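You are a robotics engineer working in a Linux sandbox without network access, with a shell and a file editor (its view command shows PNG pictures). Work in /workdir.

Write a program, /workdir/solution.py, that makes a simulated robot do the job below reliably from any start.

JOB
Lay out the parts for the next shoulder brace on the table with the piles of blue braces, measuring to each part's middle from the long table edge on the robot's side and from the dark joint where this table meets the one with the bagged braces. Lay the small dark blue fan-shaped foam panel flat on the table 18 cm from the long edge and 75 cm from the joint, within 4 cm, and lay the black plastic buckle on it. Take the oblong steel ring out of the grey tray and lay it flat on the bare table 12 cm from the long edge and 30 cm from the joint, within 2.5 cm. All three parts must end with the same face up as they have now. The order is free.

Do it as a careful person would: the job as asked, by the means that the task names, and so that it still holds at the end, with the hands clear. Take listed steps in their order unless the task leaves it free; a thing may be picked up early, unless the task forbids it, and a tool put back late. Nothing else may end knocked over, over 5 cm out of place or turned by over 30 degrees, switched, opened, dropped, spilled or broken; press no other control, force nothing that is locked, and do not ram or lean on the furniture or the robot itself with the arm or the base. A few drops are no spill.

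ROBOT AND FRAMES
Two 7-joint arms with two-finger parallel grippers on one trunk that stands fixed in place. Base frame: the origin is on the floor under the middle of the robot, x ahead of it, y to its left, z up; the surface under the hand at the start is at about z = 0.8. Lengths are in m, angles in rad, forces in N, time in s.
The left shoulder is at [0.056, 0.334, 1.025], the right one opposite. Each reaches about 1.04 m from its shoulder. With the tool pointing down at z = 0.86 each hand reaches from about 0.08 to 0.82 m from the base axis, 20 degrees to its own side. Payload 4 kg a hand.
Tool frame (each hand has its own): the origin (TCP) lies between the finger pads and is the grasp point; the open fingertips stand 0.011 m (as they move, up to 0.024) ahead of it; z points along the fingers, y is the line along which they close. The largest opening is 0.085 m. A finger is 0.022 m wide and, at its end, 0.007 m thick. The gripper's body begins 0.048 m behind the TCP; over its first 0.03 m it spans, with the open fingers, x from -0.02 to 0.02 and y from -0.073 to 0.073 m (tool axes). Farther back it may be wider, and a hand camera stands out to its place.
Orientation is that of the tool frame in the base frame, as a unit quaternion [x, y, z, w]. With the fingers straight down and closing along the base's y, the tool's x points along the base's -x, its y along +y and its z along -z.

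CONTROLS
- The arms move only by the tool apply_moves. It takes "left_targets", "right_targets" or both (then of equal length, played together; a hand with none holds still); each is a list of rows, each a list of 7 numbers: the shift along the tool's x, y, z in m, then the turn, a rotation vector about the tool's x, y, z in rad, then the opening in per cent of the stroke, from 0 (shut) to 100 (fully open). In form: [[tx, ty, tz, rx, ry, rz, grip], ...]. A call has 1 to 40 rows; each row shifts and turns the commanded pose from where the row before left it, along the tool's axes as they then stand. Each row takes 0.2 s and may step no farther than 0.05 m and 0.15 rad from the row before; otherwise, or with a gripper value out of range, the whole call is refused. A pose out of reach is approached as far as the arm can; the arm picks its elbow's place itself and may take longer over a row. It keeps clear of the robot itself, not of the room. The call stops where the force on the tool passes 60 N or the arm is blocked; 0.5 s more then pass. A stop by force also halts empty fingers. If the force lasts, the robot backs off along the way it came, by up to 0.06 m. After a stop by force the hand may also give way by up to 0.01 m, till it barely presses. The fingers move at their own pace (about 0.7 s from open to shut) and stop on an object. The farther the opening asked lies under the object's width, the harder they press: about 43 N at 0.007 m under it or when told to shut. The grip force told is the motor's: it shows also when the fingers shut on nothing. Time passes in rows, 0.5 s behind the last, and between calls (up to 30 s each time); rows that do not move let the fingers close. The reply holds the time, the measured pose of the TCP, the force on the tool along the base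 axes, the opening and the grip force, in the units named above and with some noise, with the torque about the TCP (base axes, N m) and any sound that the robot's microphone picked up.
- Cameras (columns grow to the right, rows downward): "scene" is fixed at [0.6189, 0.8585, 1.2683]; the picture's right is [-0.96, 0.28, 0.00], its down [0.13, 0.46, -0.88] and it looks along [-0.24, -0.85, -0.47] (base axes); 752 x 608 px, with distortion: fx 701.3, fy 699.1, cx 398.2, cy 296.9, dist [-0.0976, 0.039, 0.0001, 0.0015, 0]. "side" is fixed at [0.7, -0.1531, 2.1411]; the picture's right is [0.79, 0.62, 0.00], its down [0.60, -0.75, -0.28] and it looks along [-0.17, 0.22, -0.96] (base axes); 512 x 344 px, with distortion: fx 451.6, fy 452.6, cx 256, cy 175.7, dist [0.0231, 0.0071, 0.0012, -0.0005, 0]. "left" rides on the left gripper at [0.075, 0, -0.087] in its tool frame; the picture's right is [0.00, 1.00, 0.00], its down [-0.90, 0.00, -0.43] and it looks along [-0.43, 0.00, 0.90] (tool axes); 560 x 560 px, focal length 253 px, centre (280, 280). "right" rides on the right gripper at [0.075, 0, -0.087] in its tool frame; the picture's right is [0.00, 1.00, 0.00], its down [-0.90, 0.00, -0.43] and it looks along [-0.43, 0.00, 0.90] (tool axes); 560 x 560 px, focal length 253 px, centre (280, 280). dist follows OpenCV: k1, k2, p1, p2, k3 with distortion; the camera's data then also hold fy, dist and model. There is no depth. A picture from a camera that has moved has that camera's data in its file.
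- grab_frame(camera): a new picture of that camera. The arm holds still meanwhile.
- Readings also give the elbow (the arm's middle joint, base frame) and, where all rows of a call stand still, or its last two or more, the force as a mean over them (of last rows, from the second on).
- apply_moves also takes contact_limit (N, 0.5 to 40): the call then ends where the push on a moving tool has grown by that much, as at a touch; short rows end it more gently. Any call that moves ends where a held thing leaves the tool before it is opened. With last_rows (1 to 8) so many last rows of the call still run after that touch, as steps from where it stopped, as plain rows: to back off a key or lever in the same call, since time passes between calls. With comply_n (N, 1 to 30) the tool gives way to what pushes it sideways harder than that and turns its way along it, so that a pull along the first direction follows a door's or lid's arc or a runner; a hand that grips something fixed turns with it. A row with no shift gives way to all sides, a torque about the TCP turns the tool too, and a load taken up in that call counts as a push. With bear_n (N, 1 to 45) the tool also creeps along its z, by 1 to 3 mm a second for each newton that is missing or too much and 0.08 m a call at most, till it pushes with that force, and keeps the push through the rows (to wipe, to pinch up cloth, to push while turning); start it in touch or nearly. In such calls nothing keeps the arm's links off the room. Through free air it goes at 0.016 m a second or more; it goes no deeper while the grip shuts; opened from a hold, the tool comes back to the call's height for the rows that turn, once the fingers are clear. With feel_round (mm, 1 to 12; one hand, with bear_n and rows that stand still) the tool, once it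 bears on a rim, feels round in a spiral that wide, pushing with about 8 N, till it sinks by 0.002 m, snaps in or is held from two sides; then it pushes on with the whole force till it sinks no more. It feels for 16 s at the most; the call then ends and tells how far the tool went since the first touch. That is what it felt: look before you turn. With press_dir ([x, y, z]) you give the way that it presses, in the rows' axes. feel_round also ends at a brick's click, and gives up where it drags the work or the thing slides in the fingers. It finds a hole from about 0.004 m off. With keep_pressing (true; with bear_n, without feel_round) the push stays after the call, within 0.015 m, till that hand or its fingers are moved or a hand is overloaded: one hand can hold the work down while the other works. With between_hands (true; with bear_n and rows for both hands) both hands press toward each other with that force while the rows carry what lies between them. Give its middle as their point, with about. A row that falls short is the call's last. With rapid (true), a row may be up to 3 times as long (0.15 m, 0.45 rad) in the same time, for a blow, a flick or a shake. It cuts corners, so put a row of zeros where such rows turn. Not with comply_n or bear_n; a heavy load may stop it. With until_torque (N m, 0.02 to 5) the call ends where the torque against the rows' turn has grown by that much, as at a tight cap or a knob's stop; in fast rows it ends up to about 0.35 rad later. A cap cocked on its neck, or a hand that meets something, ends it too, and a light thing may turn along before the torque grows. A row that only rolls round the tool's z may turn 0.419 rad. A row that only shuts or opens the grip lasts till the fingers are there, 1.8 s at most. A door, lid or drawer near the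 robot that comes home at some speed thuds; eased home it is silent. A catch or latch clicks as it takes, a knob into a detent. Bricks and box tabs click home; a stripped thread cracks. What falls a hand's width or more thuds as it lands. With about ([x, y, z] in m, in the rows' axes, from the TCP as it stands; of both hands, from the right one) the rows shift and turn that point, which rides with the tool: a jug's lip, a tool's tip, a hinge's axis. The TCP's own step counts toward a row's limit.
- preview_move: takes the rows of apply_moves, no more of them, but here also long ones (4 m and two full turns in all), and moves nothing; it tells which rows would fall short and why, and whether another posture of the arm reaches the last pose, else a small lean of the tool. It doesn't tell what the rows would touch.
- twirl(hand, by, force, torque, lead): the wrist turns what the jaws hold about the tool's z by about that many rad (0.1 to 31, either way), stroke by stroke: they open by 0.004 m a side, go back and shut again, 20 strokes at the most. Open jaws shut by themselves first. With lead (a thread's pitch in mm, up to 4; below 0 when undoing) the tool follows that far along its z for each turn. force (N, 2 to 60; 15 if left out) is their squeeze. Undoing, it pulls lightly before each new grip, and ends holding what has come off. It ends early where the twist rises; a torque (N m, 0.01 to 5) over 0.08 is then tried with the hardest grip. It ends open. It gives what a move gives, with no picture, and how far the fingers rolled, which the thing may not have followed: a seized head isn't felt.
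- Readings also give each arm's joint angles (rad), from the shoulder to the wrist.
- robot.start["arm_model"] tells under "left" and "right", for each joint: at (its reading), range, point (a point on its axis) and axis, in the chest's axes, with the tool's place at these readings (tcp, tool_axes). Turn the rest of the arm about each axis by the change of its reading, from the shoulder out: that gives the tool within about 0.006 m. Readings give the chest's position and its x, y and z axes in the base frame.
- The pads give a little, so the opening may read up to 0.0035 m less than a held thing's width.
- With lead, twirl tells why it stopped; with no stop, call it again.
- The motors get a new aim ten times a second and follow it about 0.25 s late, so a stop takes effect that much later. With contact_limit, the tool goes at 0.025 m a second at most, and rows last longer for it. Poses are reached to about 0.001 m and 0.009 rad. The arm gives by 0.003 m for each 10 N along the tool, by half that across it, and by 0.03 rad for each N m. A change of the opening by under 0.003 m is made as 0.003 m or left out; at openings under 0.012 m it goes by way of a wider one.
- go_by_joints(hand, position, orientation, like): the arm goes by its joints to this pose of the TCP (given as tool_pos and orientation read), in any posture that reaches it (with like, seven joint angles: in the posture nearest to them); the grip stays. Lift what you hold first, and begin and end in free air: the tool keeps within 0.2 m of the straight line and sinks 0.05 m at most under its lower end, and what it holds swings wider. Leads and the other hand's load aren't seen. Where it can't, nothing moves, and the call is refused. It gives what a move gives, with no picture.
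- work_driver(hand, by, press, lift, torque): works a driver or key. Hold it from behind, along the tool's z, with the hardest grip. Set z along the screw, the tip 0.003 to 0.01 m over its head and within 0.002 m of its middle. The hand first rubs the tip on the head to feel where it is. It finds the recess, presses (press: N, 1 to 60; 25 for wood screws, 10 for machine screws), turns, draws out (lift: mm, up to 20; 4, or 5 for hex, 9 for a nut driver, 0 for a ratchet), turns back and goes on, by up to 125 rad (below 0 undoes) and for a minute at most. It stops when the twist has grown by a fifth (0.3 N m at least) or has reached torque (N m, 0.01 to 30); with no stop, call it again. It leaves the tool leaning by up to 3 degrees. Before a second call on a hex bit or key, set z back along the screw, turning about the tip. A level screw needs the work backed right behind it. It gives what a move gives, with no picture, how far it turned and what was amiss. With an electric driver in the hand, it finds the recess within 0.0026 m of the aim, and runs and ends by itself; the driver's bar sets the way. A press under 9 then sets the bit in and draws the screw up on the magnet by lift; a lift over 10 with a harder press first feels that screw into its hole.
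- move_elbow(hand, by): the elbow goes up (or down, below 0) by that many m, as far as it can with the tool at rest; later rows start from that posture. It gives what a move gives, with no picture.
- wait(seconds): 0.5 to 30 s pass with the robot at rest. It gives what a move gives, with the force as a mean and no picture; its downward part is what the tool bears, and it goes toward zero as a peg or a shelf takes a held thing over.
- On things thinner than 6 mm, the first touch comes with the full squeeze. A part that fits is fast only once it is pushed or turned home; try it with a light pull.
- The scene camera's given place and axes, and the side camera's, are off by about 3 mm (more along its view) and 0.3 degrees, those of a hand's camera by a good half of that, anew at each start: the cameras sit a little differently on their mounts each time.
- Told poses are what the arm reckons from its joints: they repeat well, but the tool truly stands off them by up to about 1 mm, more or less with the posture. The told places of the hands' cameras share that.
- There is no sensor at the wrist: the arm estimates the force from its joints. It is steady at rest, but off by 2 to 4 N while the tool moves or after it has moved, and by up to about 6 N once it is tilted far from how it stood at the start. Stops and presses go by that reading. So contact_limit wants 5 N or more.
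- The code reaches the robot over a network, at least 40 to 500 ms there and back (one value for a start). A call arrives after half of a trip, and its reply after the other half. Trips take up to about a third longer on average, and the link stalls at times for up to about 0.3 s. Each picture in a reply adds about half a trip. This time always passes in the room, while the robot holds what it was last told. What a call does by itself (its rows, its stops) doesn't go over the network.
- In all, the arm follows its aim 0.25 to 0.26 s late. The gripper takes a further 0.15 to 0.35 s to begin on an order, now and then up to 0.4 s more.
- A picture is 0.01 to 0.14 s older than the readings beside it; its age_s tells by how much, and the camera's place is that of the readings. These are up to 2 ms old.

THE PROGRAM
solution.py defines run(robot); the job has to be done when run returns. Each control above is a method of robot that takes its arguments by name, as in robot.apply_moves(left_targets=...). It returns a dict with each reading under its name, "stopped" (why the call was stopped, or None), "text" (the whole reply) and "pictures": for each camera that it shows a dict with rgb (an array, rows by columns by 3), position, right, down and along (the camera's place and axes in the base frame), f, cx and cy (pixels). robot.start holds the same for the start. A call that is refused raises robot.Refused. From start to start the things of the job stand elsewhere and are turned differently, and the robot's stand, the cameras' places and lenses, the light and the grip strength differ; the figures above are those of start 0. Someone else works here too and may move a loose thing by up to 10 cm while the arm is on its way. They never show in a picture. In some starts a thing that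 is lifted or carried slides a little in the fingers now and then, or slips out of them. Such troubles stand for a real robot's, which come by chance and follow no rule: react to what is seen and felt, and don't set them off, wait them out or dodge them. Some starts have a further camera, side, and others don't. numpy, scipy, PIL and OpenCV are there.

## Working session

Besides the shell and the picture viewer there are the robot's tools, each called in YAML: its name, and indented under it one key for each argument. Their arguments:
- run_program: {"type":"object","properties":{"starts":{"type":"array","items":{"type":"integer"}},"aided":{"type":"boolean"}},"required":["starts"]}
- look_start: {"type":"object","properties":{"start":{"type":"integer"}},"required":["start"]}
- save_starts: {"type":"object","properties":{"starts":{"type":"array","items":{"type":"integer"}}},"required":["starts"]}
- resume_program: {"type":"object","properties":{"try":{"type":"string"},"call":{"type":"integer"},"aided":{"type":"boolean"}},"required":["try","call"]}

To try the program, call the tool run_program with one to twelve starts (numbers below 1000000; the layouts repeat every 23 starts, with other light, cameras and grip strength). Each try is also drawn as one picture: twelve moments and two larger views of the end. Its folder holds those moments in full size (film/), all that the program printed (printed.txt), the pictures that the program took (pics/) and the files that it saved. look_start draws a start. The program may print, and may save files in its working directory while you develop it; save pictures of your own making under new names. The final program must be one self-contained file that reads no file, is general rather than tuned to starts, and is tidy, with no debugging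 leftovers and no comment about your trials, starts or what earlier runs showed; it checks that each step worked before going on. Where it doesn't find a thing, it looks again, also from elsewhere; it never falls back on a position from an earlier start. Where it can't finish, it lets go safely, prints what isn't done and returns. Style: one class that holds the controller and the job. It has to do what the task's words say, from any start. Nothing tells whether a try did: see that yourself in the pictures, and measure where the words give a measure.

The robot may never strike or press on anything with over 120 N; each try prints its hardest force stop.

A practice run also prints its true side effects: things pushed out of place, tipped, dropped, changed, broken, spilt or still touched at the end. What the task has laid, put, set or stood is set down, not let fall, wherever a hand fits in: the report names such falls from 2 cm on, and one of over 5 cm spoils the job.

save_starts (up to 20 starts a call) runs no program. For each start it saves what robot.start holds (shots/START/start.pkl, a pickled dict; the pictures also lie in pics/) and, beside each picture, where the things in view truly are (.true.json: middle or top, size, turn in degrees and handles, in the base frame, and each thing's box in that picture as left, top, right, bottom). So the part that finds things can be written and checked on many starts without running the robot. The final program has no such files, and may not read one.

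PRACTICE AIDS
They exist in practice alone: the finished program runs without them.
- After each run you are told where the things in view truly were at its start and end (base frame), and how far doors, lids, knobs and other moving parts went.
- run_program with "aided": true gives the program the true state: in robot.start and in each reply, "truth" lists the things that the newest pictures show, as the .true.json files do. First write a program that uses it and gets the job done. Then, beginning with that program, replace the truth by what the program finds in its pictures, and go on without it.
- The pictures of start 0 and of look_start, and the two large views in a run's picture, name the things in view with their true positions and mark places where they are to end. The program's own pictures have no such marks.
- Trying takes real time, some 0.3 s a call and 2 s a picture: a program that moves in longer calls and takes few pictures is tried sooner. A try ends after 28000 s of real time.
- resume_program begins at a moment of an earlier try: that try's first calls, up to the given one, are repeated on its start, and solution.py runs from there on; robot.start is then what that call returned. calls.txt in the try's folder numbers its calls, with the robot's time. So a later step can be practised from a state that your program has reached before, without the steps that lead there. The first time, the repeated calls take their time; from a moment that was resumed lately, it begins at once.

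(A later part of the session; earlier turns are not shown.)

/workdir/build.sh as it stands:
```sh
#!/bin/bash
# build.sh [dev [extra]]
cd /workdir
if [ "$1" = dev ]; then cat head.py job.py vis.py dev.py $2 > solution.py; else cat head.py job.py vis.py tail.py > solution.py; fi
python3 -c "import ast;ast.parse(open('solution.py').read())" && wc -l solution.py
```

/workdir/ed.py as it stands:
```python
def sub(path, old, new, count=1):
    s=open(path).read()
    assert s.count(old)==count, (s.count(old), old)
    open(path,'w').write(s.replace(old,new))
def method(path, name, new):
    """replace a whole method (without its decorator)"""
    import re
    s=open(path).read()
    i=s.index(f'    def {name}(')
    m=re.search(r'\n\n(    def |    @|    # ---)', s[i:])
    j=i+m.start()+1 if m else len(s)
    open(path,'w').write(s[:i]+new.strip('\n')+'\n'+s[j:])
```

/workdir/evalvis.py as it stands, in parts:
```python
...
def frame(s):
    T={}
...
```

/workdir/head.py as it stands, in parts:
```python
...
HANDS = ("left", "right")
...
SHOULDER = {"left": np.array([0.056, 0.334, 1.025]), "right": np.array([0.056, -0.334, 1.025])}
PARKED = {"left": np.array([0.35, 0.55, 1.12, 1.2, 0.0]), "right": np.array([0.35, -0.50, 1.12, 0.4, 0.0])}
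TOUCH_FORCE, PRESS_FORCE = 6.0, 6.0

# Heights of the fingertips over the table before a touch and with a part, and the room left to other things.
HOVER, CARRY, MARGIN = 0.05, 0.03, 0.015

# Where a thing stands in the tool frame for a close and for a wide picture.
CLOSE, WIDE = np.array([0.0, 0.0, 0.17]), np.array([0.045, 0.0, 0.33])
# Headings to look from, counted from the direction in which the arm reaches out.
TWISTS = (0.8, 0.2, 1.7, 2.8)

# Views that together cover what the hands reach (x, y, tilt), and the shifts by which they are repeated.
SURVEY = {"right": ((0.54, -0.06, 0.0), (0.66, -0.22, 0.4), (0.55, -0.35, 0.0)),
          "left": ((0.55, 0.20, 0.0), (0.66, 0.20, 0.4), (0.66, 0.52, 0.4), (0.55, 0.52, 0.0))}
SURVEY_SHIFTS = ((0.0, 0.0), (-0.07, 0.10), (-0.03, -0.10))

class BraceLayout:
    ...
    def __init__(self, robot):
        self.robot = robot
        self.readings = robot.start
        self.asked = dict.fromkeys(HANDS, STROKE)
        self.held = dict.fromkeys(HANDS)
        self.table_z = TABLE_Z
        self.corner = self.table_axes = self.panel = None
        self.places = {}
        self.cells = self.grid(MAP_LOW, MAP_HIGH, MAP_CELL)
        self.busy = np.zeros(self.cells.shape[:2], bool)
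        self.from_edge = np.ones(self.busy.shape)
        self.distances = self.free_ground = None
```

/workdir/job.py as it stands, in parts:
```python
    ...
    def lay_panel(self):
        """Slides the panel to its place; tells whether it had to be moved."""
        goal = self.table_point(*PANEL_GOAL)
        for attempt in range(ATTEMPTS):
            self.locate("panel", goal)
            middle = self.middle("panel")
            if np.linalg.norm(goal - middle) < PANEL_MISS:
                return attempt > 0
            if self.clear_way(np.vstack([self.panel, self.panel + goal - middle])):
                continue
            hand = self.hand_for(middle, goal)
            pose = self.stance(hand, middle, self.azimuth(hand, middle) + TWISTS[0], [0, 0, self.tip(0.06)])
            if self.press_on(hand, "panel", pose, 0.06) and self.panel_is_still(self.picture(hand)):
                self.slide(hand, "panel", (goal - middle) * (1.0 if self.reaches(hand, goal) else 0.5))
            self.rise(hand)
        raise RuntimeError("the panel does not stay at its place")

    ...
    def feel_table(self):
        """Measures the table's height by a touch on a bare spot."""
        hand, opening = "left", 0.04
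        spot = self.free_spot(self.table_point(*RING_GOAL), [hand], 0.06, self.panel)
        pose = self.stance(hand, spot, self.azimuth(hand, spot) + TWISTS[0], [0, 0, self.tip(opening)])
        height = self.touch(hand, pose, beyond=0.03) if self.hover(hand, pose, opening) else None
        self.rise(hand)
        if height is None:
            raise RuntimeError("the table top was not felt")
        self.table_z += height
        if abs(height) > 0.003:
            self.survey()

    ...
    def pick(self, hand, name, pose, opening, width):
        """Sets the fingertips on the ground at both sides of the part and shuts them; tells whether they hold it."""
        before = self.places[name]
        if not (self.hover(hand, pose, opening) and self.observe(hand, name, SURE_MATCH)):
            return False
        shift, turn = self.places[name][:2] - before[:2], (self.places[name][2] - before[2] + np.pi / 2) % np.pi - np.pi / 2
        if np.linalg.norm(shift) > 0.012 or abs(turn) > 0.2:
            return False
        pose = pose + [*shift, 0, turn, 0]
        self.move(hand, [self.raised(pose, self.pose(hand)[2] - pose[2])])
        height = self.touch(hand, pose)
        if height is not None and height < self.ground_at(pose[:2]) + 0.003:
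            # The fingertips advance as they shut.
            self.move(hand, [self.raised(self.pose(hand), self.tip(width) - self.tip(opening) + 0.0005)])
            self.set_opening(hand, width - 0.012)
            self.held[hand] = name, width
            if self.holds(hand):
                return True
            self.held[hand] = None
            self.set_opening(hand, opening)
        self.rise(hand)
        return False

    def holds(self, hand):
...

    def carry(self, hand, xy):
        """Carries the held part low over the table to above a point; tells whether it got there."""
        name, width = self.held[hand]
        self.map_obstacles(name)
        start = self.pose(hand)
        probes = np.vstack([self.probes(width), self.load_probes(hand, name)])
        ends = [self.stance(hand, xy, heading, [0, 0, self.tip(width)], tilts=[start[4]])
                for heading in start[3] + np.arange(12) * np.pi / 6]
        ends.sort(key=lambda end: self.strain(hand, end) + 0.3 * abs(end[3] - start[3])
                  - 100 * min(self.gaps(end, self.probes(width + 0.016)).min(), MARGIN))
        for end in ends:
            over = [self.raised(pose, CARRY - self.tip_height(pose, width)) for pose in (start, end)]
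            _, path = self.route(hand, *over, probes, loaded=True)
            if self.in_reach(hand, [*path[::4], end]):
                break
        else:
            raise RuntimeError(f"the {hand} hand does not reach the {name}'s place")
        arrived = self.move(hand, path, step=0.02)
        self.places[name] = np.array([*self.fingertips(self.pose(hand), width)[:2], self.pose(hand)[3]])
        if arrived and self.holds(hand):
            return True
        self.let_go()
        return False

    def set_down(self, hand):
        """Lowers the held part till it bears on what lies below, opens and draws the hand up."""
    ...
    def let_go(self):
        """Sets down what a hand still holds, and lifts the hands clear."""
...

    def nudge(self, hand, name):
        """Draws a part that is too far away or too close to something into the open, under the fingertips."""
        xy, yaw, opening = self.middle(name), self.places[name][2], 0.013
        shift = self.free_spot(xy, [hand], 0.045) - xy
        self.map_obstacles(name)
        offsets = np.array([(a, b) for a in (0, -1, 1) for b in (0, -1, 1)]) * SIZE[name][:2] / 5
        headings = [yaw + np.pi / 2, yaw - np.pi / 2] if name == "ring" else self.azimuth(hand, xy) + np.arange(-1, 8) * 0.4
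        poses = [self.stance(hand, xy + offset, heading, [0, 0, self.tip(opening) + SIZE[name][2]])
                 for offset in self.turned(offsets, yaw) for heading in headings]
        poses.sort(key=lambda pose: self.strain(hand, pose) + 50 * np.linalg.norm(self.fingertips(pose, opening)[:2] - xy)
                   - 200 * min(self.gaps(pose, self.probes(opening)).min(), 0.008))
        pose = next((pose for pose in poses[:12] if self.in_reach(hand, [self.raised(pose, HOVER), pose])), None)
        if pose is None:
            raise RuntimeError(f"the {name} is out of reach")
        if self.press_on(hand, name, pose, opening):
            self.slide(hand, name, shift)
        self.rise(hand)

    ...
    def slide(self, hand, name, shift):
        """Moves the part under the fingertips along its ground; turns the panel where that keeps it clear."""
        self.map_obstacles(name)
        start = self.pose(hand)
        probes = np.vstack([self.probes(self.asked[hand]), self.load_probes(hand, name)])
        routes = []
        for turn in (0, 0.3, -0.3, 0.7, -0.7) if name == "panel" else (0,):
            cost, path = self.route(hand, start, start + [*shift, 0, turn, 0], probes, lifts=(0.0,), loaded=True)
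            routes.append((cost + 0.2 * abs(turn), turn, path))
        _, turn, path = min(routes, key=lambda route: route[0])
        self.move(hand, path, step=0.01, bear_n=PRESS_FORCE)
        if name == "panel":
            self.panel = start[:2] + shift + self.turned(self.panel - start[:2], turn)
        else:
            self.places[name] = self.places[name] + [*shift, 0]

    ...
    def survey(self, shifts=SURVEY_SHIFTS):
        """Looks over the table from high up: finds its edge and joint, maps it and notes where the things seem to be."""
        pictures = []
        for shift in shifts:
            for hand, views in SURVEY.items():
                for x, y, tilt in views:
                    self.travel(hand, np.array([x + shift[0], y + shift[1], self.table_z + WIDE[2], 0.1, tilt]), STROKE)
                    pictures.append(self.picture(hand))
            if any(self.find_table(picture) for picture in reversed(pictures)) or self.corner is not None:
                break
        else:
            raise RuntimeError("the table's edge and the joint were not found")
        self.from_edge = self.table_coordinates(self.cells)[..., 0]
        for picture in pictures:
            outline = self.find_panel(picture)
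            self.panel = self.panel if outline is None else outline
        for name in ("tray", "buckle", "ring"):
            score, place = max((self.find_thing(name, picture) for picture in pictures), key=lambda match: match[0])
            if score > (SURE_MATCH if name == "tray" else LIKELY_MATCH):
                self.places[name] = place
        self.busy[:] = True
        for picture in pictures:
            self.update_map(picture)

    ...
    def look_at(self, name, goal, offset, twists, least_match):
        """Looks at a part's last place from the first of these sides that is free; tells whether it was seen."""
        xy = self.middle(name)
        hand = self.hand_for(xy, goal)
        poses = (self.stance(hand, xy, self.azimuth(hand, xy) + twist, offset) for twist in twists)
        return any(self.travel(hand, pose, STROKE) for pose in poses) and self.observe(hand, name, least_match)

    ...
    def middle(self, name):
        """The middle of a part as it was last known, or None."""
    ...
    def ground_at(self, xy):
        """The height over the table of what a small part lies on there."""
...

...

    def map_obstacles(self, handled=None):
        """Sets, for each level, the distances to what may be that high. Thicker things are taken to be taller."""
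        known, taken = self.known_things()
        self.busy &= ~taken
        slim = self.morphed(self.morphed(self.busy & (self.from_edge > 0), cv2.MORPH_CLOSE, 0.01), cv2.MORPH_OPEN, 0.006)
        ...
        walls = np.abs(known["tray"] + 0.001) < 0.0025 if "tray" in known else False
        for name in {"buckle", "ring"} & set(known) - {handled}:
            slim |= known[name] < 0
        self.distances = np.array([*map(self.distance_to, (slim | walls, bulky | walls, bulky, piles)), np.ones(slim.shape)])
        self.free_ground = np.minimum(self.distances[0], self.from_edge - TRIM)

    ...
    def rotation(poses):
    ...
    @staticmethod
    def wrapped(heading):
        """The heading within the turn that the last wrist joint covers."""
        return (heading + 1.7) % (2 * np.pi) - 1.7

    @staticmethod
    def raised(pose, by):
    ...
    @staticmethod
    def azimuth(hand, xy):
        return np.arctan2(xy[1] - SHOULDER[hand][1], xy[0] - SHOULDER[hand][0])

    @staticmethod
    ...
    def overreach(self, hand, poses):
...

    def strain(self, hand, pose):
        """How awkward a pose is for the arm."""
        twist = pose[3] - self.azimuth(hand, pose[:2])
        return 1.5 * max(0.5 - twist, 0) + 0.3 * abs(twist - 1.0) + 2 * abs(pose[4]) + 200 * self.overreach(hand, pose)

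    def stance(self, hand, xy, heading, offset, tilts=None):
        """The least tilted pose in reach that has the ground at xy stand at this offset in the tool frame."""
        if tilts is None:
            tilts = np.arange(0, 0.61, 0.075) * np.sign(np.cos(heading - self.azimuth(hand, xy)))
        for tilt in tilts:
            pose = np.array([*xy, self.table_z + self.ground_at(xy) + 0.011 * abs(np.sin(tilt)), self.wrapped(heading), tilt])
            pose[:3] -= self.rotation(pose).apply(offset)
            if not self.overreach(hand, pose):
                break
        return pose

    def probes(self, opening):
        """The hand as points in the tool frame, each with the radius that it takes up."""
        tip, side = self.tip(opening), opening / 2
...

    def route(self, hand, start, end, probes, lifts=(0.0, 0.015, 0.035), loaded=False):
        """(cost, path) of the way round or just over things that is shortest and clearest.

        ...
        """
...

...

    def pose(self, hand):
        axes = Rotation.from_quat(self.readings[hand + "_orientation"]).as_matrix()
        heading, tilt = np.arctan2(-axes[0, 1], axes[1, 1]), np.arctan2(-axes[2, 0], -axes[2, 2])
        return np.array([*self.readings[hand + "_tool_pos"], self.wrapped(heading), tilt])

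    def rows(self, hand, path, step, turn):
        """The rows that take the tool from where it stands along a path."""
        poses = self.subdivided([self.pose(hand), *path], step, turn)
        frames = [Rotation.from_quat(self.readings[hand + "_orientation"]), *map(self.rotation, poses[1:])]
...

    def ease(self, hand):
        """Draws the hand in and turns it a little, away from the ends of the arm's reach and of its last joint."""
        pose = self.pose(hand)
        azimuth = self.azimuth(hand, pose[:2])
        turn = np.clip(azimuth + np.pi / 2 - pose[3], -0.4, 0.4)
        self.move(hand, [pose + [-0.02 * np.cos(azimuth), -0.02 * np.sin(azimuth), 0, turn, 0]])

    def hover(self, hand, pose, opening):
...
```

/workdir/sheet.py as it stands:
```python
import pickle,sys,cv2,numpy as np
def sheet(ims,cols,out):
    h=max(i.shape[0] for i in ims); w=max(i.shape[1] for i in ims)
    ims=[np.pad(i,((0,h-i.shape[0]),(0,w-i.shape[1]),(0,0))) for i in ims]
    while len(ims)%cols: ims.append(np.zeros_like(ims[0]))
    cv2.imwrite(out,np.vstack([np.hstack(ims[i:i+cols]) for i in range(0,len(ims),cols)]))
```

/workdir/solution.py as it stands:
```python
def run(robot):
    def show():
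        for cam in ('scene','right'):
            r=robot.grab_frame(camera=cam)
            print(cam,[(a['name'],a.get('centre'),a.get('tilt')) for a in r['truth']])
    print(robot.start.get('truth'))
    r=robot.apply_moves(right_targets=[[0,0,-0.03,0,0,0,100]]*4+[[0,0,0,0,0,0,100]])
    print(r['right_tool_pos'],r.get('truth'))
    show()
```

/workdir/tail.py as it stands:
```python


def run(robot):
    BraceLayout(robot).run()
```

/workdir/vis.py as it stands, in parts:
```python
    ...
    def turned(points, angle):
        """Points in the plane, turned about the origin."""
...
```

```bash
cd /workdir && tail -2 runs/010_start7/calls.txt; cat > x1.py <<'E'
def run(robot):
    for cam in ('scene','left','right'):
        r=robot.grab_frame(camera=cam)
        print(cam,[(a['name'],a.get('centre'),a.get('tilt')) for a in r['truth'] if a['name'] in ('strap ring','buckle','foam panel')])
E
cp x1.py solution.py; cp job.py job_v1.py; cp head.py head_v1.py
cat > e1.py <<'E'
from ed import *
H,J='head.py','job.py'
sub(H,'''PARKED = {"left": np.array([0.35, 0.55, 1.12, 1.2, 0.0]), "right": np.array([0.35, -0.50, 1.12, 0.4, 0.0])}
TOUCH_FORCE, PRESS_FORCE = 6.0, 6.0
''','''PARKED = {"left": np.array([0.33, 0.55, 1.12, np.pi, 0.0]), "right": np.array([0.33, -0.55, 1.12, np.pi, 0.0])}
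TOUCH_FORCE, PRESS_DEPTH = 6.0, 0.001
''')
sub(H,'''# Heights of the fingertips over the table before a touch and with a part, and the room left to other things.
HOVER, CARRY, MARGIN = 0.05, 0.03, 0.015
''','''# Heights of the fingertips over the table before a touch and with a part, and the room left to other things.
HOVER, CARRY, MARGIN = 0.05, 0.012, 0.015
LIFTS = (0.0, 0.015, 0.03, 0.05)
''')
sub(H,'''# Headings to look from, counted from the direction in which the arm reaches out.
TWISTS = (0.8, 0.2, 1.7, 2.8)
''','''# Headings to look from, counted from the middle of the wrist's range.
TWISTS = (0.0, 1.1, -1.1, 2.2)
''')
sub(H,'''SURVEY = {"right": ((0.54, -0.06, 0.0), (0.66, -0.22, 0.4), (0.55, -0.35, 0.0)),
          "left": ((0.55, 0.20, 0.0), (0.66, 0.20, 0.4), (0.66, 0.52, 0.4), (0.55, 0.52, 0.0))}
''','''SURVEY = {"right": ((0.45, -0.08, 0.0), (0.65, -0.12, -0.25), (0.65, -0.38, -0.25), (0.45, -0.36, 0.0)),
          "left": ((0.45, 0.20, 0.0), (0.65, 0.20, -0.25), (0.65, 0.52, -0.25), (0.45, 0.52, 0.0))}
''')
sub(H,'SURVEY_SHIFTS = ((0.0, 0.0), (-0.07, 0.10), (-0.03, -0.10))','SURVEY_SHIFTS = ((0.0, 0.0), (-0.06, 0.10), (-0.03, -0.10))')
sub(H,'''        self.held = dict.fromkeys(HANDS)
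''','''        self.held = dict.fromkeys(HANDS)
        self.roll_sense = {hand: np.sign(robot.start["arm_model"][hand]["axis"][-1][2]) for hand in HANDS}
''')
sub(J,'self.azimuth(hand, middle) + TWISTS[0]','self.facing(hand, middle)')
sub(J,'self.azimuth(hand, spot) + TWISTS[0]','self.facing(hand, spot)')
sub(J,'self.azimuth(hand, xy) + twist, offset','self.facing(hand, xy) + twist, offset')
sub(J,'''[yaw + np.pi / 2, yaw - np.pi / 2] if name == "ring" else self.azimuth(hand, xy) + np.arange(-1, 8) * 0.4''',
 '''[yaw + np.pi / 2, yaw - np.pi / 2] if name == "ring" else self.facing(hand, xy) + 0.4 * np.arange(-6, 7)''')
sub(J,'self.table_z + WIDE[2], 0.1, tilt]','self.table_z + WIDE[2], np.pi, tilt]')
sub(J,'''    def wrapped(heading):
        """The heading within the turn that the last wrist joint covers."""
        return (heading + 1.7) % (2 * np.pi) - 1.7
''','''    def wrapped(heading, about):
        """The same heading, counted within half a turn of another."""
        return about + (heading - about + np.pi) % (2 * np.pi) - np.pi
''')
sub(J,'''    def azimuth(hand, xy):
        return np.arctan2(xy[1] - SHOULDER[hand][1], xy[0] - SHOULDER[hand][0])
''','''    def facing(hand, xy):
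        """The heading from a point back to the shoulder; the last joint then is in the middle of its range."""
        return np.pi + np.arctan2(xy[1] - SHOULDER[hand][1], xy[0] - SHOULDER[hand][0])
''')
method(J,'strain','''
    def strain(self, hand, pose):
        """How awkward a pose is for the arm."""
        twist = abs(pose[3] - self.facing(hand, pose[:2]))
        return 0.3 * twist + 3 * max(twist - 2.3, 0) + 2 * abs(pose[4]) + 200 * self.overreach(hand, pose)
''')
method(J,'stance','''
    def stance(self, hand, xy, heading, offset, tilts=None):
        """The least tilted pose in reach that has the ground at xy stand at this offset in the tool frame."""
        facing, ground = self.facing(hand, xy), self.table_z + self.ground_at(xy)
        if tilts is None:
            tilts = np.arange(0, 0.61, 0.075) * -np.sign(np.cos(heading - facing))
        for tilt in tilts:
            pose = np.array([*xy, ground + 0.011 * abs(np.sin(tilt)), self.wrapped(heading, facing), tilt])
            pose[:3] -= self.rotation(pose).apply(offset)
            if not self.overreach(hand, pose):
                break
        return pose
''')
method(J,'pose','''
    def pose(self, hand):
        position = self.readings[hand + "_tool_pos"]
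        axes = Rotation.from_quat(self.readings[hand + "_orientation"]).as_matrix()
        heading, tilt = np.arctan2(-axes[0, 1], axes[1, 1]), np.arctan2(-axes[2, 0], -axes[2, 2])
        roll = self.roll_sense[hand] * self.readings[hand + "_joint angles"][-1]
        return np.array([*position, self.wrapped(heading, self.facing(hand, position) + roll), tilt])
''')
method(J,'ease','''
    def ease(self, hand):
        """Draws the hand in and turns it a little, away from the ends of the arm's reach and of its last joint."""
        pose = self.pose(hand)
        facing = self.facing(hand, pose[:2])
        self.move(hand, [pose + [0.02 * np.cos(facing), 0.02 * np.sin(facing), 0, np.clip(facing - pose[3], -0.4, 0.4), 0]])
''')
sub(J,'lifts=(0.0, 0.015, 0.035), loaded=False','lifts=LIFTS, loaded=False')
sub(J,'''        self.move(hand, path, step=0.01, bear_n=PRESS_FORCE)
''','''        self.move(hand, self.raised(path, -PRESS_DEPTH), step=0.01)
''')
sub(J,'''        if height is not None and height < self.ground_at(pose[:2]) + 0.003:
''','''        under_fingers = pose[:2] + self.turned(np.array([[0, 1], [0, 0], [0, -1]]) * (opening / 2 + 0.01), pose[3])
        if height is not None and height < max(map(self.ground_at, under_fingers)) + 0.003:
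''')
sub(J,'''        for end in ends:
            over =''','''        self.map_obstacles(name, carried=True)
        for end in ends:
            over =''')
sub(J,'''        arrived = self.move(hand, path, step=0.02)
''','''        arrived = self.move(hand, [*path[:-1:2], path[-1]], step=0.045)
''')
sub(J,'''        if arrived and self.holds(hand):
            return True
        self.let_go()
''','''        if arrived and self.holds(hand):
            return True
        if not self.holds(hand):
            print(f"The {name} slipped out of the fingers; whether it kept its face up can't be seen.")
        self.let_go()
''')
sub(J,'def map_obstacles(self, handled=None):','def map_obstacles(self, handled=None, carried=False):')
sub(J,'''        for name in {"buckle", "ring"} & set(known) - {handled}:
            slim |= known[name] < 0
''','''        for name in set(known) - {handled, "tray", None if carried else "panel"}:
            slim |= known[name] < 0
''')
E
python3 e1.py && grep -n azimuth job.py vis.py head.py
cat > dev.py <<'E'


# ---- development logging
import pickle, time, functools, builtins
_f=open('trace.txt','w')
def print(*a):
    builtins.print(*a,file=_f,flush=True)
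    if str(a[0]).startswith(('Not done','Stopped','END','The ','FACES','STOP')): builtins.print(*a)
class Dev(BraceLayout):
    log=[]; T={}
    def picture(self, hand):
        r=self.robot.grab_frame(camera=hand)
        p=dict(r["pictures"][hand]); p["opening"]=self.readings[hand+"_width"]
        self.now={a['name']:a for a in (r.get('truth') or [])} if 'truth' in r else {}
        self.T.update(self.now)
        self.log.append(dict(pic=p,hand=hand,truth=dict(self.T),now=self.now,t=self.readings['t'],places=dict(self.places),panel=self.panel,corner=self.corner,axes=self.table_axes))
        return p
    def find_thing(self,name,picture):
        s,p=super().find_thing(name,picture)
        i=[k for k,l in enumerate(self.log) if l['pic'] is picture][0]
        if (name!='tray' and i==len(self.log)-1 and self.corner is not None and not self.surveying) or (self.surveying and s>0.28):
            a=self.log[i]['now'].get({'ring':'strap ring','tray':'empty grey tray'}.get(name,name))
            print(f'  pic{i} {name} {s:.2f}',fmt(p),*(['err',fmt((p[:2]-a['centre'][:2])*1000),'tilt',a.get('tilt')] if a and 'centre' in a else []))
        return s,p
    surveying=False
    def survey(self,*a):
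        self.surveying=True
        try: super().survey(*a)
        finally: self.surveying=False
        print(f"{self.readings['t']:.0f} survey",a,{k:fmt(v) for k,v in self.places.items()},'panel',fmt(self.middle('panel')))
    def move(self,hand,path,step=0.04,**o):
        r=super().move(hand,path,step,**o)
        st=self.readings['stopped']
        if not r and not o: print('SHORT',hand,fmt(path[-1]),fmt(self.pose(hand)),st,'q7',self.readings[hand+'_joint angles'][-1],[l[:150] for l in self.readings['text'].split('\n') if 'reach' in l])
        if st and 'force' in str(st) and not o: print('STOP',self.readings['t'],hand,st)
        if step==0.01: print('  slid; force',self.readings[hand+'_wrist_force'])
        return r
    def in_reach(self,hand,path):
        t=self.robot.preview_move(**{hand+"_targets":self.rows(hand,path,1.0,0.8)[:40]})["text"]
        ok="every row is in reach" in t
        if not ok: print('PREVIEW',fmt(path[-1]),t[:330].replace('\n',' '))
        return ok
def fmt(v):
    if isinstance(v,np.ndarray): return '['+' '.join('%.3f'%x if abs(x)<7 else '%.1f'%x for x in v.ravel()[:5])+']'
    if isinstance(v,(float,np.floating)): return '%.4f'%v
    if isinstance(v,(tuple,list)): return '('+','.join(fmt(x) for x in v)+')'
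    if isinstance(v,dict): return '{}'
    return str(v)
def traced(n):
    f=getattr(BraceLayout,n)
    def g(self,*a,**k):
        r=f(self,*a,**k)
        print(f"{self.readings['t']:.0f}",n,*[fmt(x) for x in a],'->',fmt(r),*(['w',self.readings[a[0]+'_width']] if n in('pick','carry') else []),*(['F',self.readings[a[0]+'_wrist_force']] if n=='touch' else []))
        return r
    setattr(Dev,n,g)
for n in 'plan_grip pick carry nudge slide touch panel_is_still lay_panel lay_buckle lay_ring'.split(): traced(n)
def run(robot):
    d=Dev(robot); t=time.process_time()
    try: d.run()
    finally:
        print('END t',d.readings['t'],'cpu',round(time.process_time()-t),'corner',fmt(d.corner),'pics',len(d.log))
        pickle.dump(d.log,open('log.pkl','wb'))
        if 'truth' in robot.start:
            T={}
            for cam in ('scene','left','right'):
                T.update({a['name']:a for a in robot.grab_frame(camera=cam)['truth']})
            print('FACES',{n:(T[n].get('tilt') if n in T else ('last',d.T.get(n,{}).get('tilt'))) for n in ('foam panel','buckle','strap ring')})
E
```

```text
154 321.3 s grab_frame
155 325.3 s apply_moves
```

resume_program:
  try: "010_start7"
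  call: 155
  aided: true

```text
start 7: the program ran to its end; ended at 324 s after 3 calls; force stops 0; side effects: ring was dropped, not set down; strap ring was let fall 5 cm into its place; picture: runs/014_start7/film.png
truly, at the start (base frame, m): foam panel middle [0.481, 0.09, 0.805], turned 0.0 degrees; buckle middle [0.822, 0.538, 0.805], turned 28.0 degrees; strap ring middle [0.55, -0.33, 0.806], turned 0.0 degrees; empty grey tray middle [0.55, -0.33, 0.817], turned 0.0 degrees; marker pen middle [0.55, 0.26, 0.809], turned 0.0 degrees; blue date stamp middle [0.668, 0.141, 0.825], turned -42.0 degrees; pen middle [0.585, 0.47, 0.805], turned -17.0 degrees
truly, at the end (base frame, m): 
scene []
left []
right []
```

```bash
cd /workdir && ./build.sh dev
```

```text
935 solution.py
```

run_program:
  starts: [7,5,3]
  aided: true

```text
start 7: the program ran to its end; ended at 277 s after 113 calls; force stops 0; side effects: none; picture: runs/015_start7/film.png
truly, at the start (base frame, m): foam panel middle [0.481, 0.09, 0.805], turned 0.0 degrees; buckle middle [0.822, 0.538, 0.805], turned 28.0 degrees; strap ring middle [0.55, -0.33, 0.806], turned 0.0 degrees; empty grey tray middle [0.55, -0.33, 0.817], turned 0.0 degrees; marker pen middle [0.55, 0.26, 0.809], turned 0.0 degrees; blue date stamp middle [0.668, 0.141, 0.825], turned -42.0 degrees; pen middle [0.585, 0.47, 0.805], turned -17.0 degrees
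truly, at the end (base frame, m): foam panel middle [0.519, -0.106, 0.804]; buckle middle [0.532, -0.098, 0.814], turned -32.0 degrees; strap ring middle [0.472, 0.352, 0.802], turned 31.0 degrees; pen middle [0.585, 0.47, 0.805], turned -17.0 degrees; empty grey tray middle [0.55, -0.33, 0.817], turned 0.0 degrees
END t 276.7 cpu 60 corner [0.351 0.651] pics 26
FACES {'foam panel': None, 'buckle': 0, 'strap ring': 0}

start 5: the program ran to its end; ended at 279 s after 108 calls; force stops 0; side effects: none; picture: runs/015_start5/film.png
truly, at the start (base frame, m): foam panel middle [0.447, -0.001, 0.805], turned -93.0 degrees; buckle middle [0.675, 0.315, 0.805], turned -146.0 degrees; strap ring middle [0.55, -0.28, 0.806], turned 0.0 degrees; marker pen middle [0.55, 0.31, 0.809], turned 0.0 degrees; pen middle [0.585, 0.52, 0.805], turned -17.0 degrees; blue date stamp middle [0.668, 0.191, 0.825], turned -42.0 degrees; empty grey tray middle [0.55, -0.28, 0.817], turned 0.0 degrees
truly, at the end (base frame, m): foam panel middle [0.522, -0.033, 0.804]; buckle middle [0.531, -0.047, 0.814], turned -146.0 degrees; strap ring middle [0.471, 0.403, 0.802], turned -10.0 degrees; pen middle [0.585, 0.52, 0.805], turned -17.0 degrees
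The ring slipped out of the fingers; whether it kept its face up can't be seen.
END t 278.4 cpu 55 corner [0.349 0.704] pics 24
FACES {'foam panel': None, 'buckle': 0, 'strap ring': 0}

start 3: the program ran to its end; ended at 275 s after 118 calls; force stops 0; side effects: none; picture: runs/015_start3/film.png
truly, at the start (base frame, m): foam panel middle [0.491, -0.012, 0.805], turned 86.0 degrees; buckle middle [0.546, 0.184, 0.805], turned -23.0 degrees; strap ring middle [0.55, -0.33, 0.806], turned 0.0 degrees; marker pen middle [0.55, 0.26, 0.809], turned 0.0 degrees; empty grey tray middle [0.55, -0.33, 0.817], turned 0.0 degrees; blue date stamp middle [0.668, 0.141, 0.825], turned -42.0 degrees
truly, at the end (base frame, m): foam panel middle [0.54, -0.112, 0.804]; buckle middle [0.535, -0.096, 0.814], turned -23.0 degrees; strap ring middle [0.469, 0.347, 0.802], turned -2.0 degrees; pen middle [0.585, 0.47, 0.805], turned -17.0 degrees; empty grey tray middle [0.55, -0.33, 0.817], turned 0.0 degrees
The ring slipped out of the fingers; whether it kept its face up can't be seen.
The ring slipped out of the fingers; whether it kept its face up can't be seen.
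END t 274.7 cpu 62 corner [0.351 0.650] pics 26
FACES {'foam panel': None, 'buckle': 0, 'strap ring': 0}
```

```bash
cd /workdir && for s in 7 5 3; do echo == $s; cut -c1-150 runs/015_start$s/trace.txt | grep -v -E "^Done|plan_grip"; done
```

```text
== 7
  pic0 tray 0.48 [0.548 -0.307 1.571] err [-2.000 23.5] tilt 0
  pic2 tray 0.62 [0.550 -0.330 1.571] err [0.000 0.000] tilt 0
  pic3 tray 0.76 [0.548 -0.330 1.571] err [-2.000 0.000] tilt 0
  pic5 buckle 0.63 [0.826 0.540 0.502] err [3.600 2.300] tilt 0
  pic6 buckle 0.60 [0.825 0.539 0.524] err [2.600 0.600] tilt 0
  pic0 ring 0.81 [0.548 -0.330 -0.022] err [-2.200 -0.300] tilt 0
  pic3 ring 0.79 [0.549 -0.330 -0.022] err [-1.000 -0.400] tilt 0
38 survey () {'tray': '[0.548 -0.330 1.571]', 'buckle': '[0.826 0.540 0.502]', 'ring': '[0.548 -0.330 -0.022]'} panel [0.496 0.081]
78 touch left [0.472 0.350 0.823 3.180 -0.000] -> -0.0001 F [1.1, -1.0, 1.4]
96 touch left [0.495 0.081 0.827 2.618 -0.000] -> 0.0065 F [-0.3, 0.8, 3.5]
96 panel_is_still {} -> True
  slid; force [-0.8, 3.5, 4.8]
103 slide left panel [0.036 -0.180] -> None
116 lay_panel -> True
  pic11 buckle 0.61 [0.824 0.538 0.480] err [2.049 -0.351] tilt 0
  pic12 buckle 0.65 [0.824 0.538 0.480] err [2.449 -0.251] tilt 0
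136 touch left [0.819 0.535 0.822 3.621 -0.300] -> 0.0003 F [-0.8, 1.2, 3.7]
139 pick left buckle [0.819 0.535 0.822 3.621 -0.300] 0.0560 0.0340 -> True w 0.034
145 carry left [0.532 -0.098] -> True w 0.034
148 touch left [0.528 -0.096 0.834 2.573 -0.313] -> 0.0133 F [0.8, 0.1, 3.0]
  pic13 buckle 0.60 [0.532 -0.099 2.574] err [-0.251 -1.351] tilt 0
163 lay_buckle -> True
  pic14 ring 0.42 [0.591 -0.249 -0.044] err [40.8 81.0] tilt 0
  pic15 ring 0.08 [0.462 -0.229 1.112] err [-88.5 100.7] tilt 0
173 pick right ring [0.591 -0.249 0.822 3.098 -0.000] 0.0440 0.0220 -> False w 0.0445
  pic16 ring 0.27 [0.553 -0.047 2.771] err [2.949 282.6] tilt 0
  pic17 ring 0.78 [0.549 -0.330 0.022] err [-1.000 -0.151] tilt 0
  pic18 ring 0.52 [0.550 -0.330 0.022] err [0.049 -0.051] tilt 0
  pic19 ring 0.66 [0.549 -0.331 0.022] err [-1.451 -0.951] tilt 0
199 touch right [0.549 -0.331 0.826 3.164 0.000] -> 0.0039 F [-0.1, 0.5, 1.5]
201 pick right ring [0.550 -0.330 0.826 3.164 -0.000] 0.0440 0.0220 -> True w 0.0221
207 carry right [0.442 0.198] -> True w 0.0221
210 touch right [0.440 0.198 0.824 3.688 0.000] -> 0.0022 F [-0.7, -0.3, 0.3]
  pic20 ring 0.78 [0.442 0.200 0.568] err [-0.400 0.549] tilt 0
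  pic21 ring 0.80 [0.442 0.197 0.546] err [0.449 -2.151] tilt 0
237 touch left [0.442 0.197 0.822 3.687 0.000] -> -0.0002 F [-1.0, 0.0, 3.9]
239 pick left ring [0.442 0.200 0.822 3.709 -0.000] 0.0440 0.0220 -> True w 0.0221
242 carry left [0.471 0.351] -> True w 0.0221
244 touch left [0.471 0.351 0.824 3.682 -0.006] -> 0.0007 F [-0.8, 0.5, 2.3]
  pic22 ring 0.76 [0.472 0.351 0.568] err [-0.400 -0.751] tilt 0
250 lay_ring -> True
259 lay_panel -> False
  pic24 buckle 0.60 [0.531 -0.099 2.574] err [-0.851 -1.151] tilt 0
263 lay_buckle -> False
  pic25 ring 0.74 [0.472 0.351 0.524] err [-0.400 -0.851] tilt 0
272 lay_ring -> False
END t 276.7 cpu 60 corner [0.351 0.651] pics 26
FACES {'foam panel': None, 'buckle': 0, 'strap ring': 0}
== 5
  pic0 tray 0.54 [0.552 -0.279 1.571] err [2.000 0.900] tilt 0
  pic3 tray 0.69 [0.551 -0.280 1.571] err [1.000 0.000] tilt 0
  pic1 buckle 0.58 [0.672 0.316 0.588] err [-3.400 1.400] tilt 0
  pic4 buckle 0.30 [0.660 0.308 0.568] err [-15.4 -7.2] tilt 0
  pic5 buckle 0.58 [0.674 0.318 0.590] err [-1.400 3.000] tilt 0
  pic6 buckle 0.63 [0.675 0.317 0.610] err [-0.400 1.600] tilt 0
  pic0 ring 0.83 [0.553 -0.281 0.000] err [2.600 -0.500] tilt 0
  pic3 ring 0.83 [0.553 -0.279 -0.022] err [2.600 0.600] tilt 0
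41 survey () {'tray': '[0.551 -0.280 1.571]', 'buckle': '[0.675 0.317 0.610]', 'ring': '[0.553 -0.279 -0.022]'} panel [0.440 -0.010]
82 touch left [0.470 0.404 0.823 3.309 -0.000] -> -0.0004 F [-1.3, 2.7, 2.5]
105 touch right [0.439 -0.012 0.827 3.841 -0.000] -> 0.0047 F [-2.6, 1.2, 2.9]
105 panel_is_still {} -> False
123 touch right [0.474 -0.067 0.827 3.710 -0.000] -> 0.0066 F [-1.0, -0.6, 3.4]
123 panel_is_still {} -> True
  slid; force [-1.4, -0.1, 3.4]
127 slide right panel [0.058 0.021] -> None
134 lay_panel -> True
  pic13 buckle 0.63 [0.675 0.317 0.610] err [0.408 2.308] tilt 0
  pic14 buckle 0.64 [0.673 0.318 0.590] err [-2.092 2.708] tilt 0
156 touch left [0.673 0.318 0.820 3.731 0.000] -> 0.0000 F [-1.1, 2.1, 2.1]
159 pick left buckle [0.675 0.317 0.820 3.752 -0.000] 0.0560 0.0340 -> True w 0.034
164 carry left [0.531 -0.046] -> True w 0.034
167 touch left [0.530 -0.046 0.831 3.734 0.003] -> 0.0101 F [-0.9, 0.5, 4.8]
  pic15 buckle 0.60 [0.530 -0.048 0.588] err [-1.192 -0.692] tilt 0
183 lay_buckle -> True
  pic16 ring 0.55 [0.552 -0.280 0.022] err [2.308 -0.292] tilt 0
  pic17 ring 0.65 [0.551 -0.282 0.022] err [0.908 -1.692] tilt 0
201 touch right [0.551 -0.282 0.826 3.164 0.000] -> 0.0039 F [0.3, 0.0, 0.1]
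203 pick right ring [0.552 -0.280 0.826 3.164 -0.000] 0.0440 0.0220 -> True w 0.022
SHORT right [0.444 0.206 0.836 3.168 0.002] [0.444 0.198 0.837 3.168 0.002] stopped in row 19 (right hand): the held thing left the tool; the commande
The ring slipped out of the fingers; whether it kept its face up can't be seen.
210 carry right [0.444 0.206] -> False w 0.0092
  pic18 ring 0.73 [0.441 0.158 3.011] err [2.000 2.208] tilt 0
  pic19 ring 0.72 [0.440 0.158 2.967] err [0.808 1.808] tilt 0
235 touch left [0.440 0.158 0.822 2.967 0.000] -> 0.0004 F [1.3, 0.9, 1.5]
238 pick left ring [0.441 0.158 0.822 3.011 -0.000] 0.0440 0.0220 -> True w 0.022
241 carry left [0.471 0.404] -> True w 0.022
244 touch left [0.470 0.404 0.824 2.969 0.006] -> 0.0005 F [0.8, 1.0, 1.6]
  pic20 ring 0.74 [0.472 0.407 2.967] err [0.600 3.508] tilt 0
251 lay_ring -> True
260 lay_panel -> False
  pic22 buckle 0.61 [0.530 -0.048 0.588] err [-0.792 -0.592] tilt 0
264 lay_buckle -> False
  pic23 ring 0.75 [0.472 0.406 2.967] err [0.600 3.308] tilt 0
274 lay_ring -> False
END t 278.4 cpu 55 corner [0.349 0.704] pics 24
FACES {'foam panel': None, 'buckle': 0, 'strap ring': 0}
== 3
  pic0 tray 0.41 [0.553 -0.308 1.571] err [3.000 22.4] tilt 0
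  pic2 tray 0.57 [0.552 -0.330 1.571] err [2.000 0.000] tilt 0
  pic3 tray 0.73 [0.553 -0.330 1.571] err [3.000 0.000] tilt 0
  pic0 buckle 0.54 [0.551 0.184 2.727] err [4.600 0.000] tilt 0
  pic4 buckle 0.56 [0.546 0.184 2.727] err [-0.400 0.100] tilt 0
  pic5 buckle 0.54 [0.549 0.184 2.727] err [2.600 -0.300] tilt 0
  pic7 buckle 0.61 [0.548 0.189 2.771] err [1.600 4.600] tilt 0
  pic0 ring 0.84 [0.553 -0.332 0.022] err [3.200 -2.400] tilt 0
  pic3 ring 0.75 [0.554 -0.330 0.022] err [4.400 0.200] tilt 0
38 survey () {'tray': '[0.553 -0.330 1.571]', 'buckle': '[0.548 0.189 2.771]', 'ring': '[0.553 -0.332 0.022]'} panel [0.500 0.003]
78 touch left [0.472 0.350 0.823 3.180 -0.000] -> -0.0003 F [0.3, 0.8, 3.1]
95 touch left [0.500 0.001 0.827 2.498 -0.000] -> 0.0069 F [0.7, 1.0, 4.1]
95 panel_is_still {} -> True
  slid; force [0.0, 3.1, 3.5]
99 slide left panel [0.032 -0.102] -> None
113 lay_panel -> True
  pic11 buckle 0.58 [0.548 0.183 2.705] err [1.555 -0.645] tilt 0
  pic12 buckle 0.61 [0.547 0.183 2.727] err [0.755 -0.645] tilt 0
133 touch left [0.547 0.183 0.820 2.727 0.000] -> 0.0002 F [0.6, 0.3, 2.1]
135 pick left buckle [0.548 0.183 0.820 2.705 -0.000] 0.0560 0.0340 -> True w 0.034
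138 carry left [0.535 -0.097] -> True w 0.034
142 touch left [0.535 -0.097 0.831 2.729 0.003] -> 0.0085 F [-0.7, 1.0, 3.6]
  pic13 buckle 0.60 [0.538 -0.095 2.727] err [2.555 0.655] tilt 0
157 lay_buckle -> True
  pic14 ring 0.36 [0.592 -0.248 0.022] err [42.2 82.5] tilt 0
  pic15 ring 0.79 [0.553 -0.330 -0.022] err [3.200 -0.045] tilt 0
  pic16 ring 0.56 [0.553 -0.330 0.044] err [2.755 -0.245] tilt 0
  pic17 ring 0.66 [0.551 -0.331 0.022] err [0.955 -0.645] tilt 0
181 touch right [0.551 -0.331 0.826 3.164 0.000] -> 0.0042 F [0.6, 0.1, 0.5]
184 pick right ring [0.553 -0.330 0.826 3.186 -0.000] 0.0440 0.0220 -> True w 0.0221
SHORT right [0.442 0.198 0.836 3.164 0.004] [0.682 -0.017 0.851 3.162 -0.002] stopped in row 14 (right hand): the held thing left the tool; the comman
The ring slipped out of the fingers; whether it kept its face up can't be seen.
188 carry right [0.442 0.198] -> False w 0.0101
  pic18 ring 0.83 [0.680 -0.054 0.000] err [2.155 0.055] tilt 0
  pic19 ring 0.78 [0.680 -0.054 -0.022] err [2.455 0.355] tilt 0
204 touch right [0.680 -0.054 0.822 3.120 0.000] -> 0.0002 F [1.2, 0.1, 0.9]
206 pick right ring [0.680 -0.054 0.822 3.142 -0.000] 0.0440 0.0220 -> True w 0.0221
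210 carry right [0.442 0.198] -> True w 0.0221
213 touch right [0.442 0.199 0.824 3.120 0.002] -> 0.0010 F [0.7, 0.1, 1.1]
  pic20 ring 0.66 [0.442 0.200 -0.022] err [1.200 0.655] tilt 0
  pic21 ring 0.67 [0.441 0.199 -0.022] err [0.155 -0.045] tilt 0
239 touch left [0.441 0.199 0.822 3.120 0.000] -> 0.0004 F [0.6, 0.8, 1.5]
241 pick left ring [0.442 0.200 0.822 3.120 -0.000] 0.0440 0.0220 -> True w 0.0221
SHORT left [0.471 0.350 0.836 3.118 -0.000] [0.470 0.349 0.837 3.118 0.000] stopped in row 8 (left hand): the held thing left the tool; the commanded 
The ring slipped out of the fingers; whether it kept its face up can't be seen.
245 carry left [0.471 0.350] -> False w 0.0097
  pic22 ring 0.50 [0.470 0.348 0.022] err [0.800 0.955] tilt 0
249 lay_ring -> True
258 lay_panel -> False
  pic24 buckle 0.61 [0.537 -0.095 2.727] err [2.055 0.555] tilt 0
261 lay_buckle -> False
  pic25 ring 0.59 [0.470 0.348 0.066] err [1.400 1.055] tilt 0
270 lay_ring -> False
END t 274.7 cpu 62 corner [0.351 0.650] pics 26
FACES {'foam panel': None, 'buckle': 0, 'strap ring': 0}
```

View /workdir/runs/015_start3/film.png

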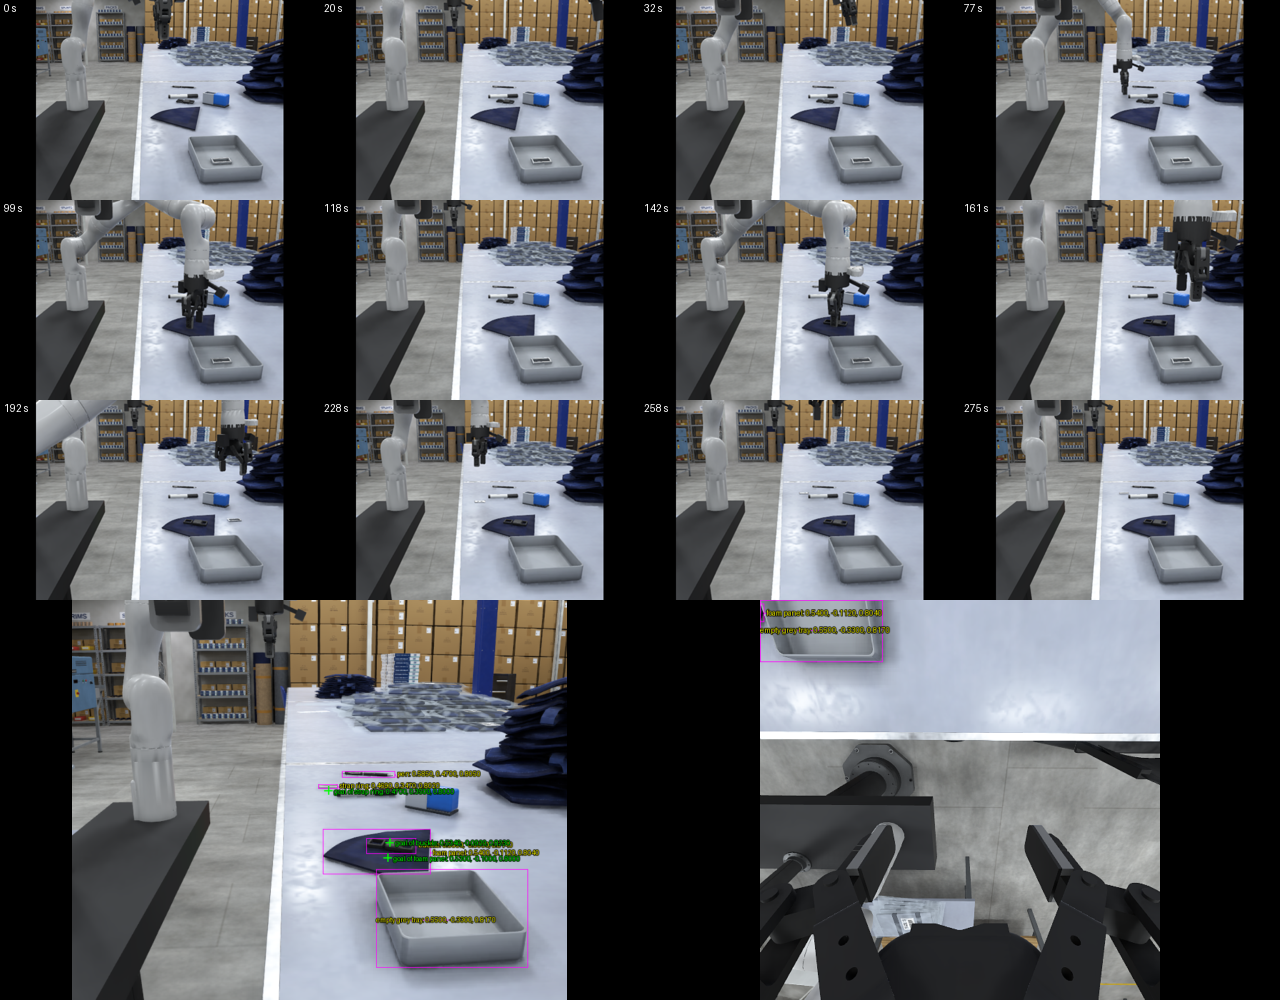

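```bash
cd /workdir && cat crops.py; python3 - <<'E'
import pickle,numpy as np,cv2
ims=[]
for r,i in (('015_start7',14),('015_start3',14),('015_start5',16),('015_start3',22)):
    L=pickle.load(open(f'runs/{r}/log.pkl','rb'))
    ims.append(L[i]['pic']['rgb'][:400])
cv2.imwrite('v/a.png',np.vstack([np.hstack(ims[:2]),np.hstack(ims[2:])])[...,::-1])
E
```

```text
# crops.py run name i j k ...   rectified crops about the true place
import pickle,sys,numpy as np,cv2
from ortho import ortho
from sheet import sheet
ims=[]
name={'ring':'strap ring'}.get(sys.argv[1],sys.argv[1]); R=0.045 if sys.argv[1]=='ring' else 0.08
for spec in sys.argv[2:]:
    run,idx=spec.split(':'); L=pickle.load(open(f'runs/{run}/log.pkl','rb'))
    for i in map(int,idx.split(',')):
        e=L[i]; c=e['truth'][name]['centre']
        im=ortho(e['pic'],c[0]-R,c[0]+R,c[1]-R,c[1]+R,R/120,c[2])[:,:,::-1].copy()
        cv2.putText(im,f"{run[-2:]}:{i} h{e['pic']['position'][2]-.8:.2f}",(2,14),0,.5,(0,0,255)); ims.append(im)
sheet(ims,6,'v/c.png')
```

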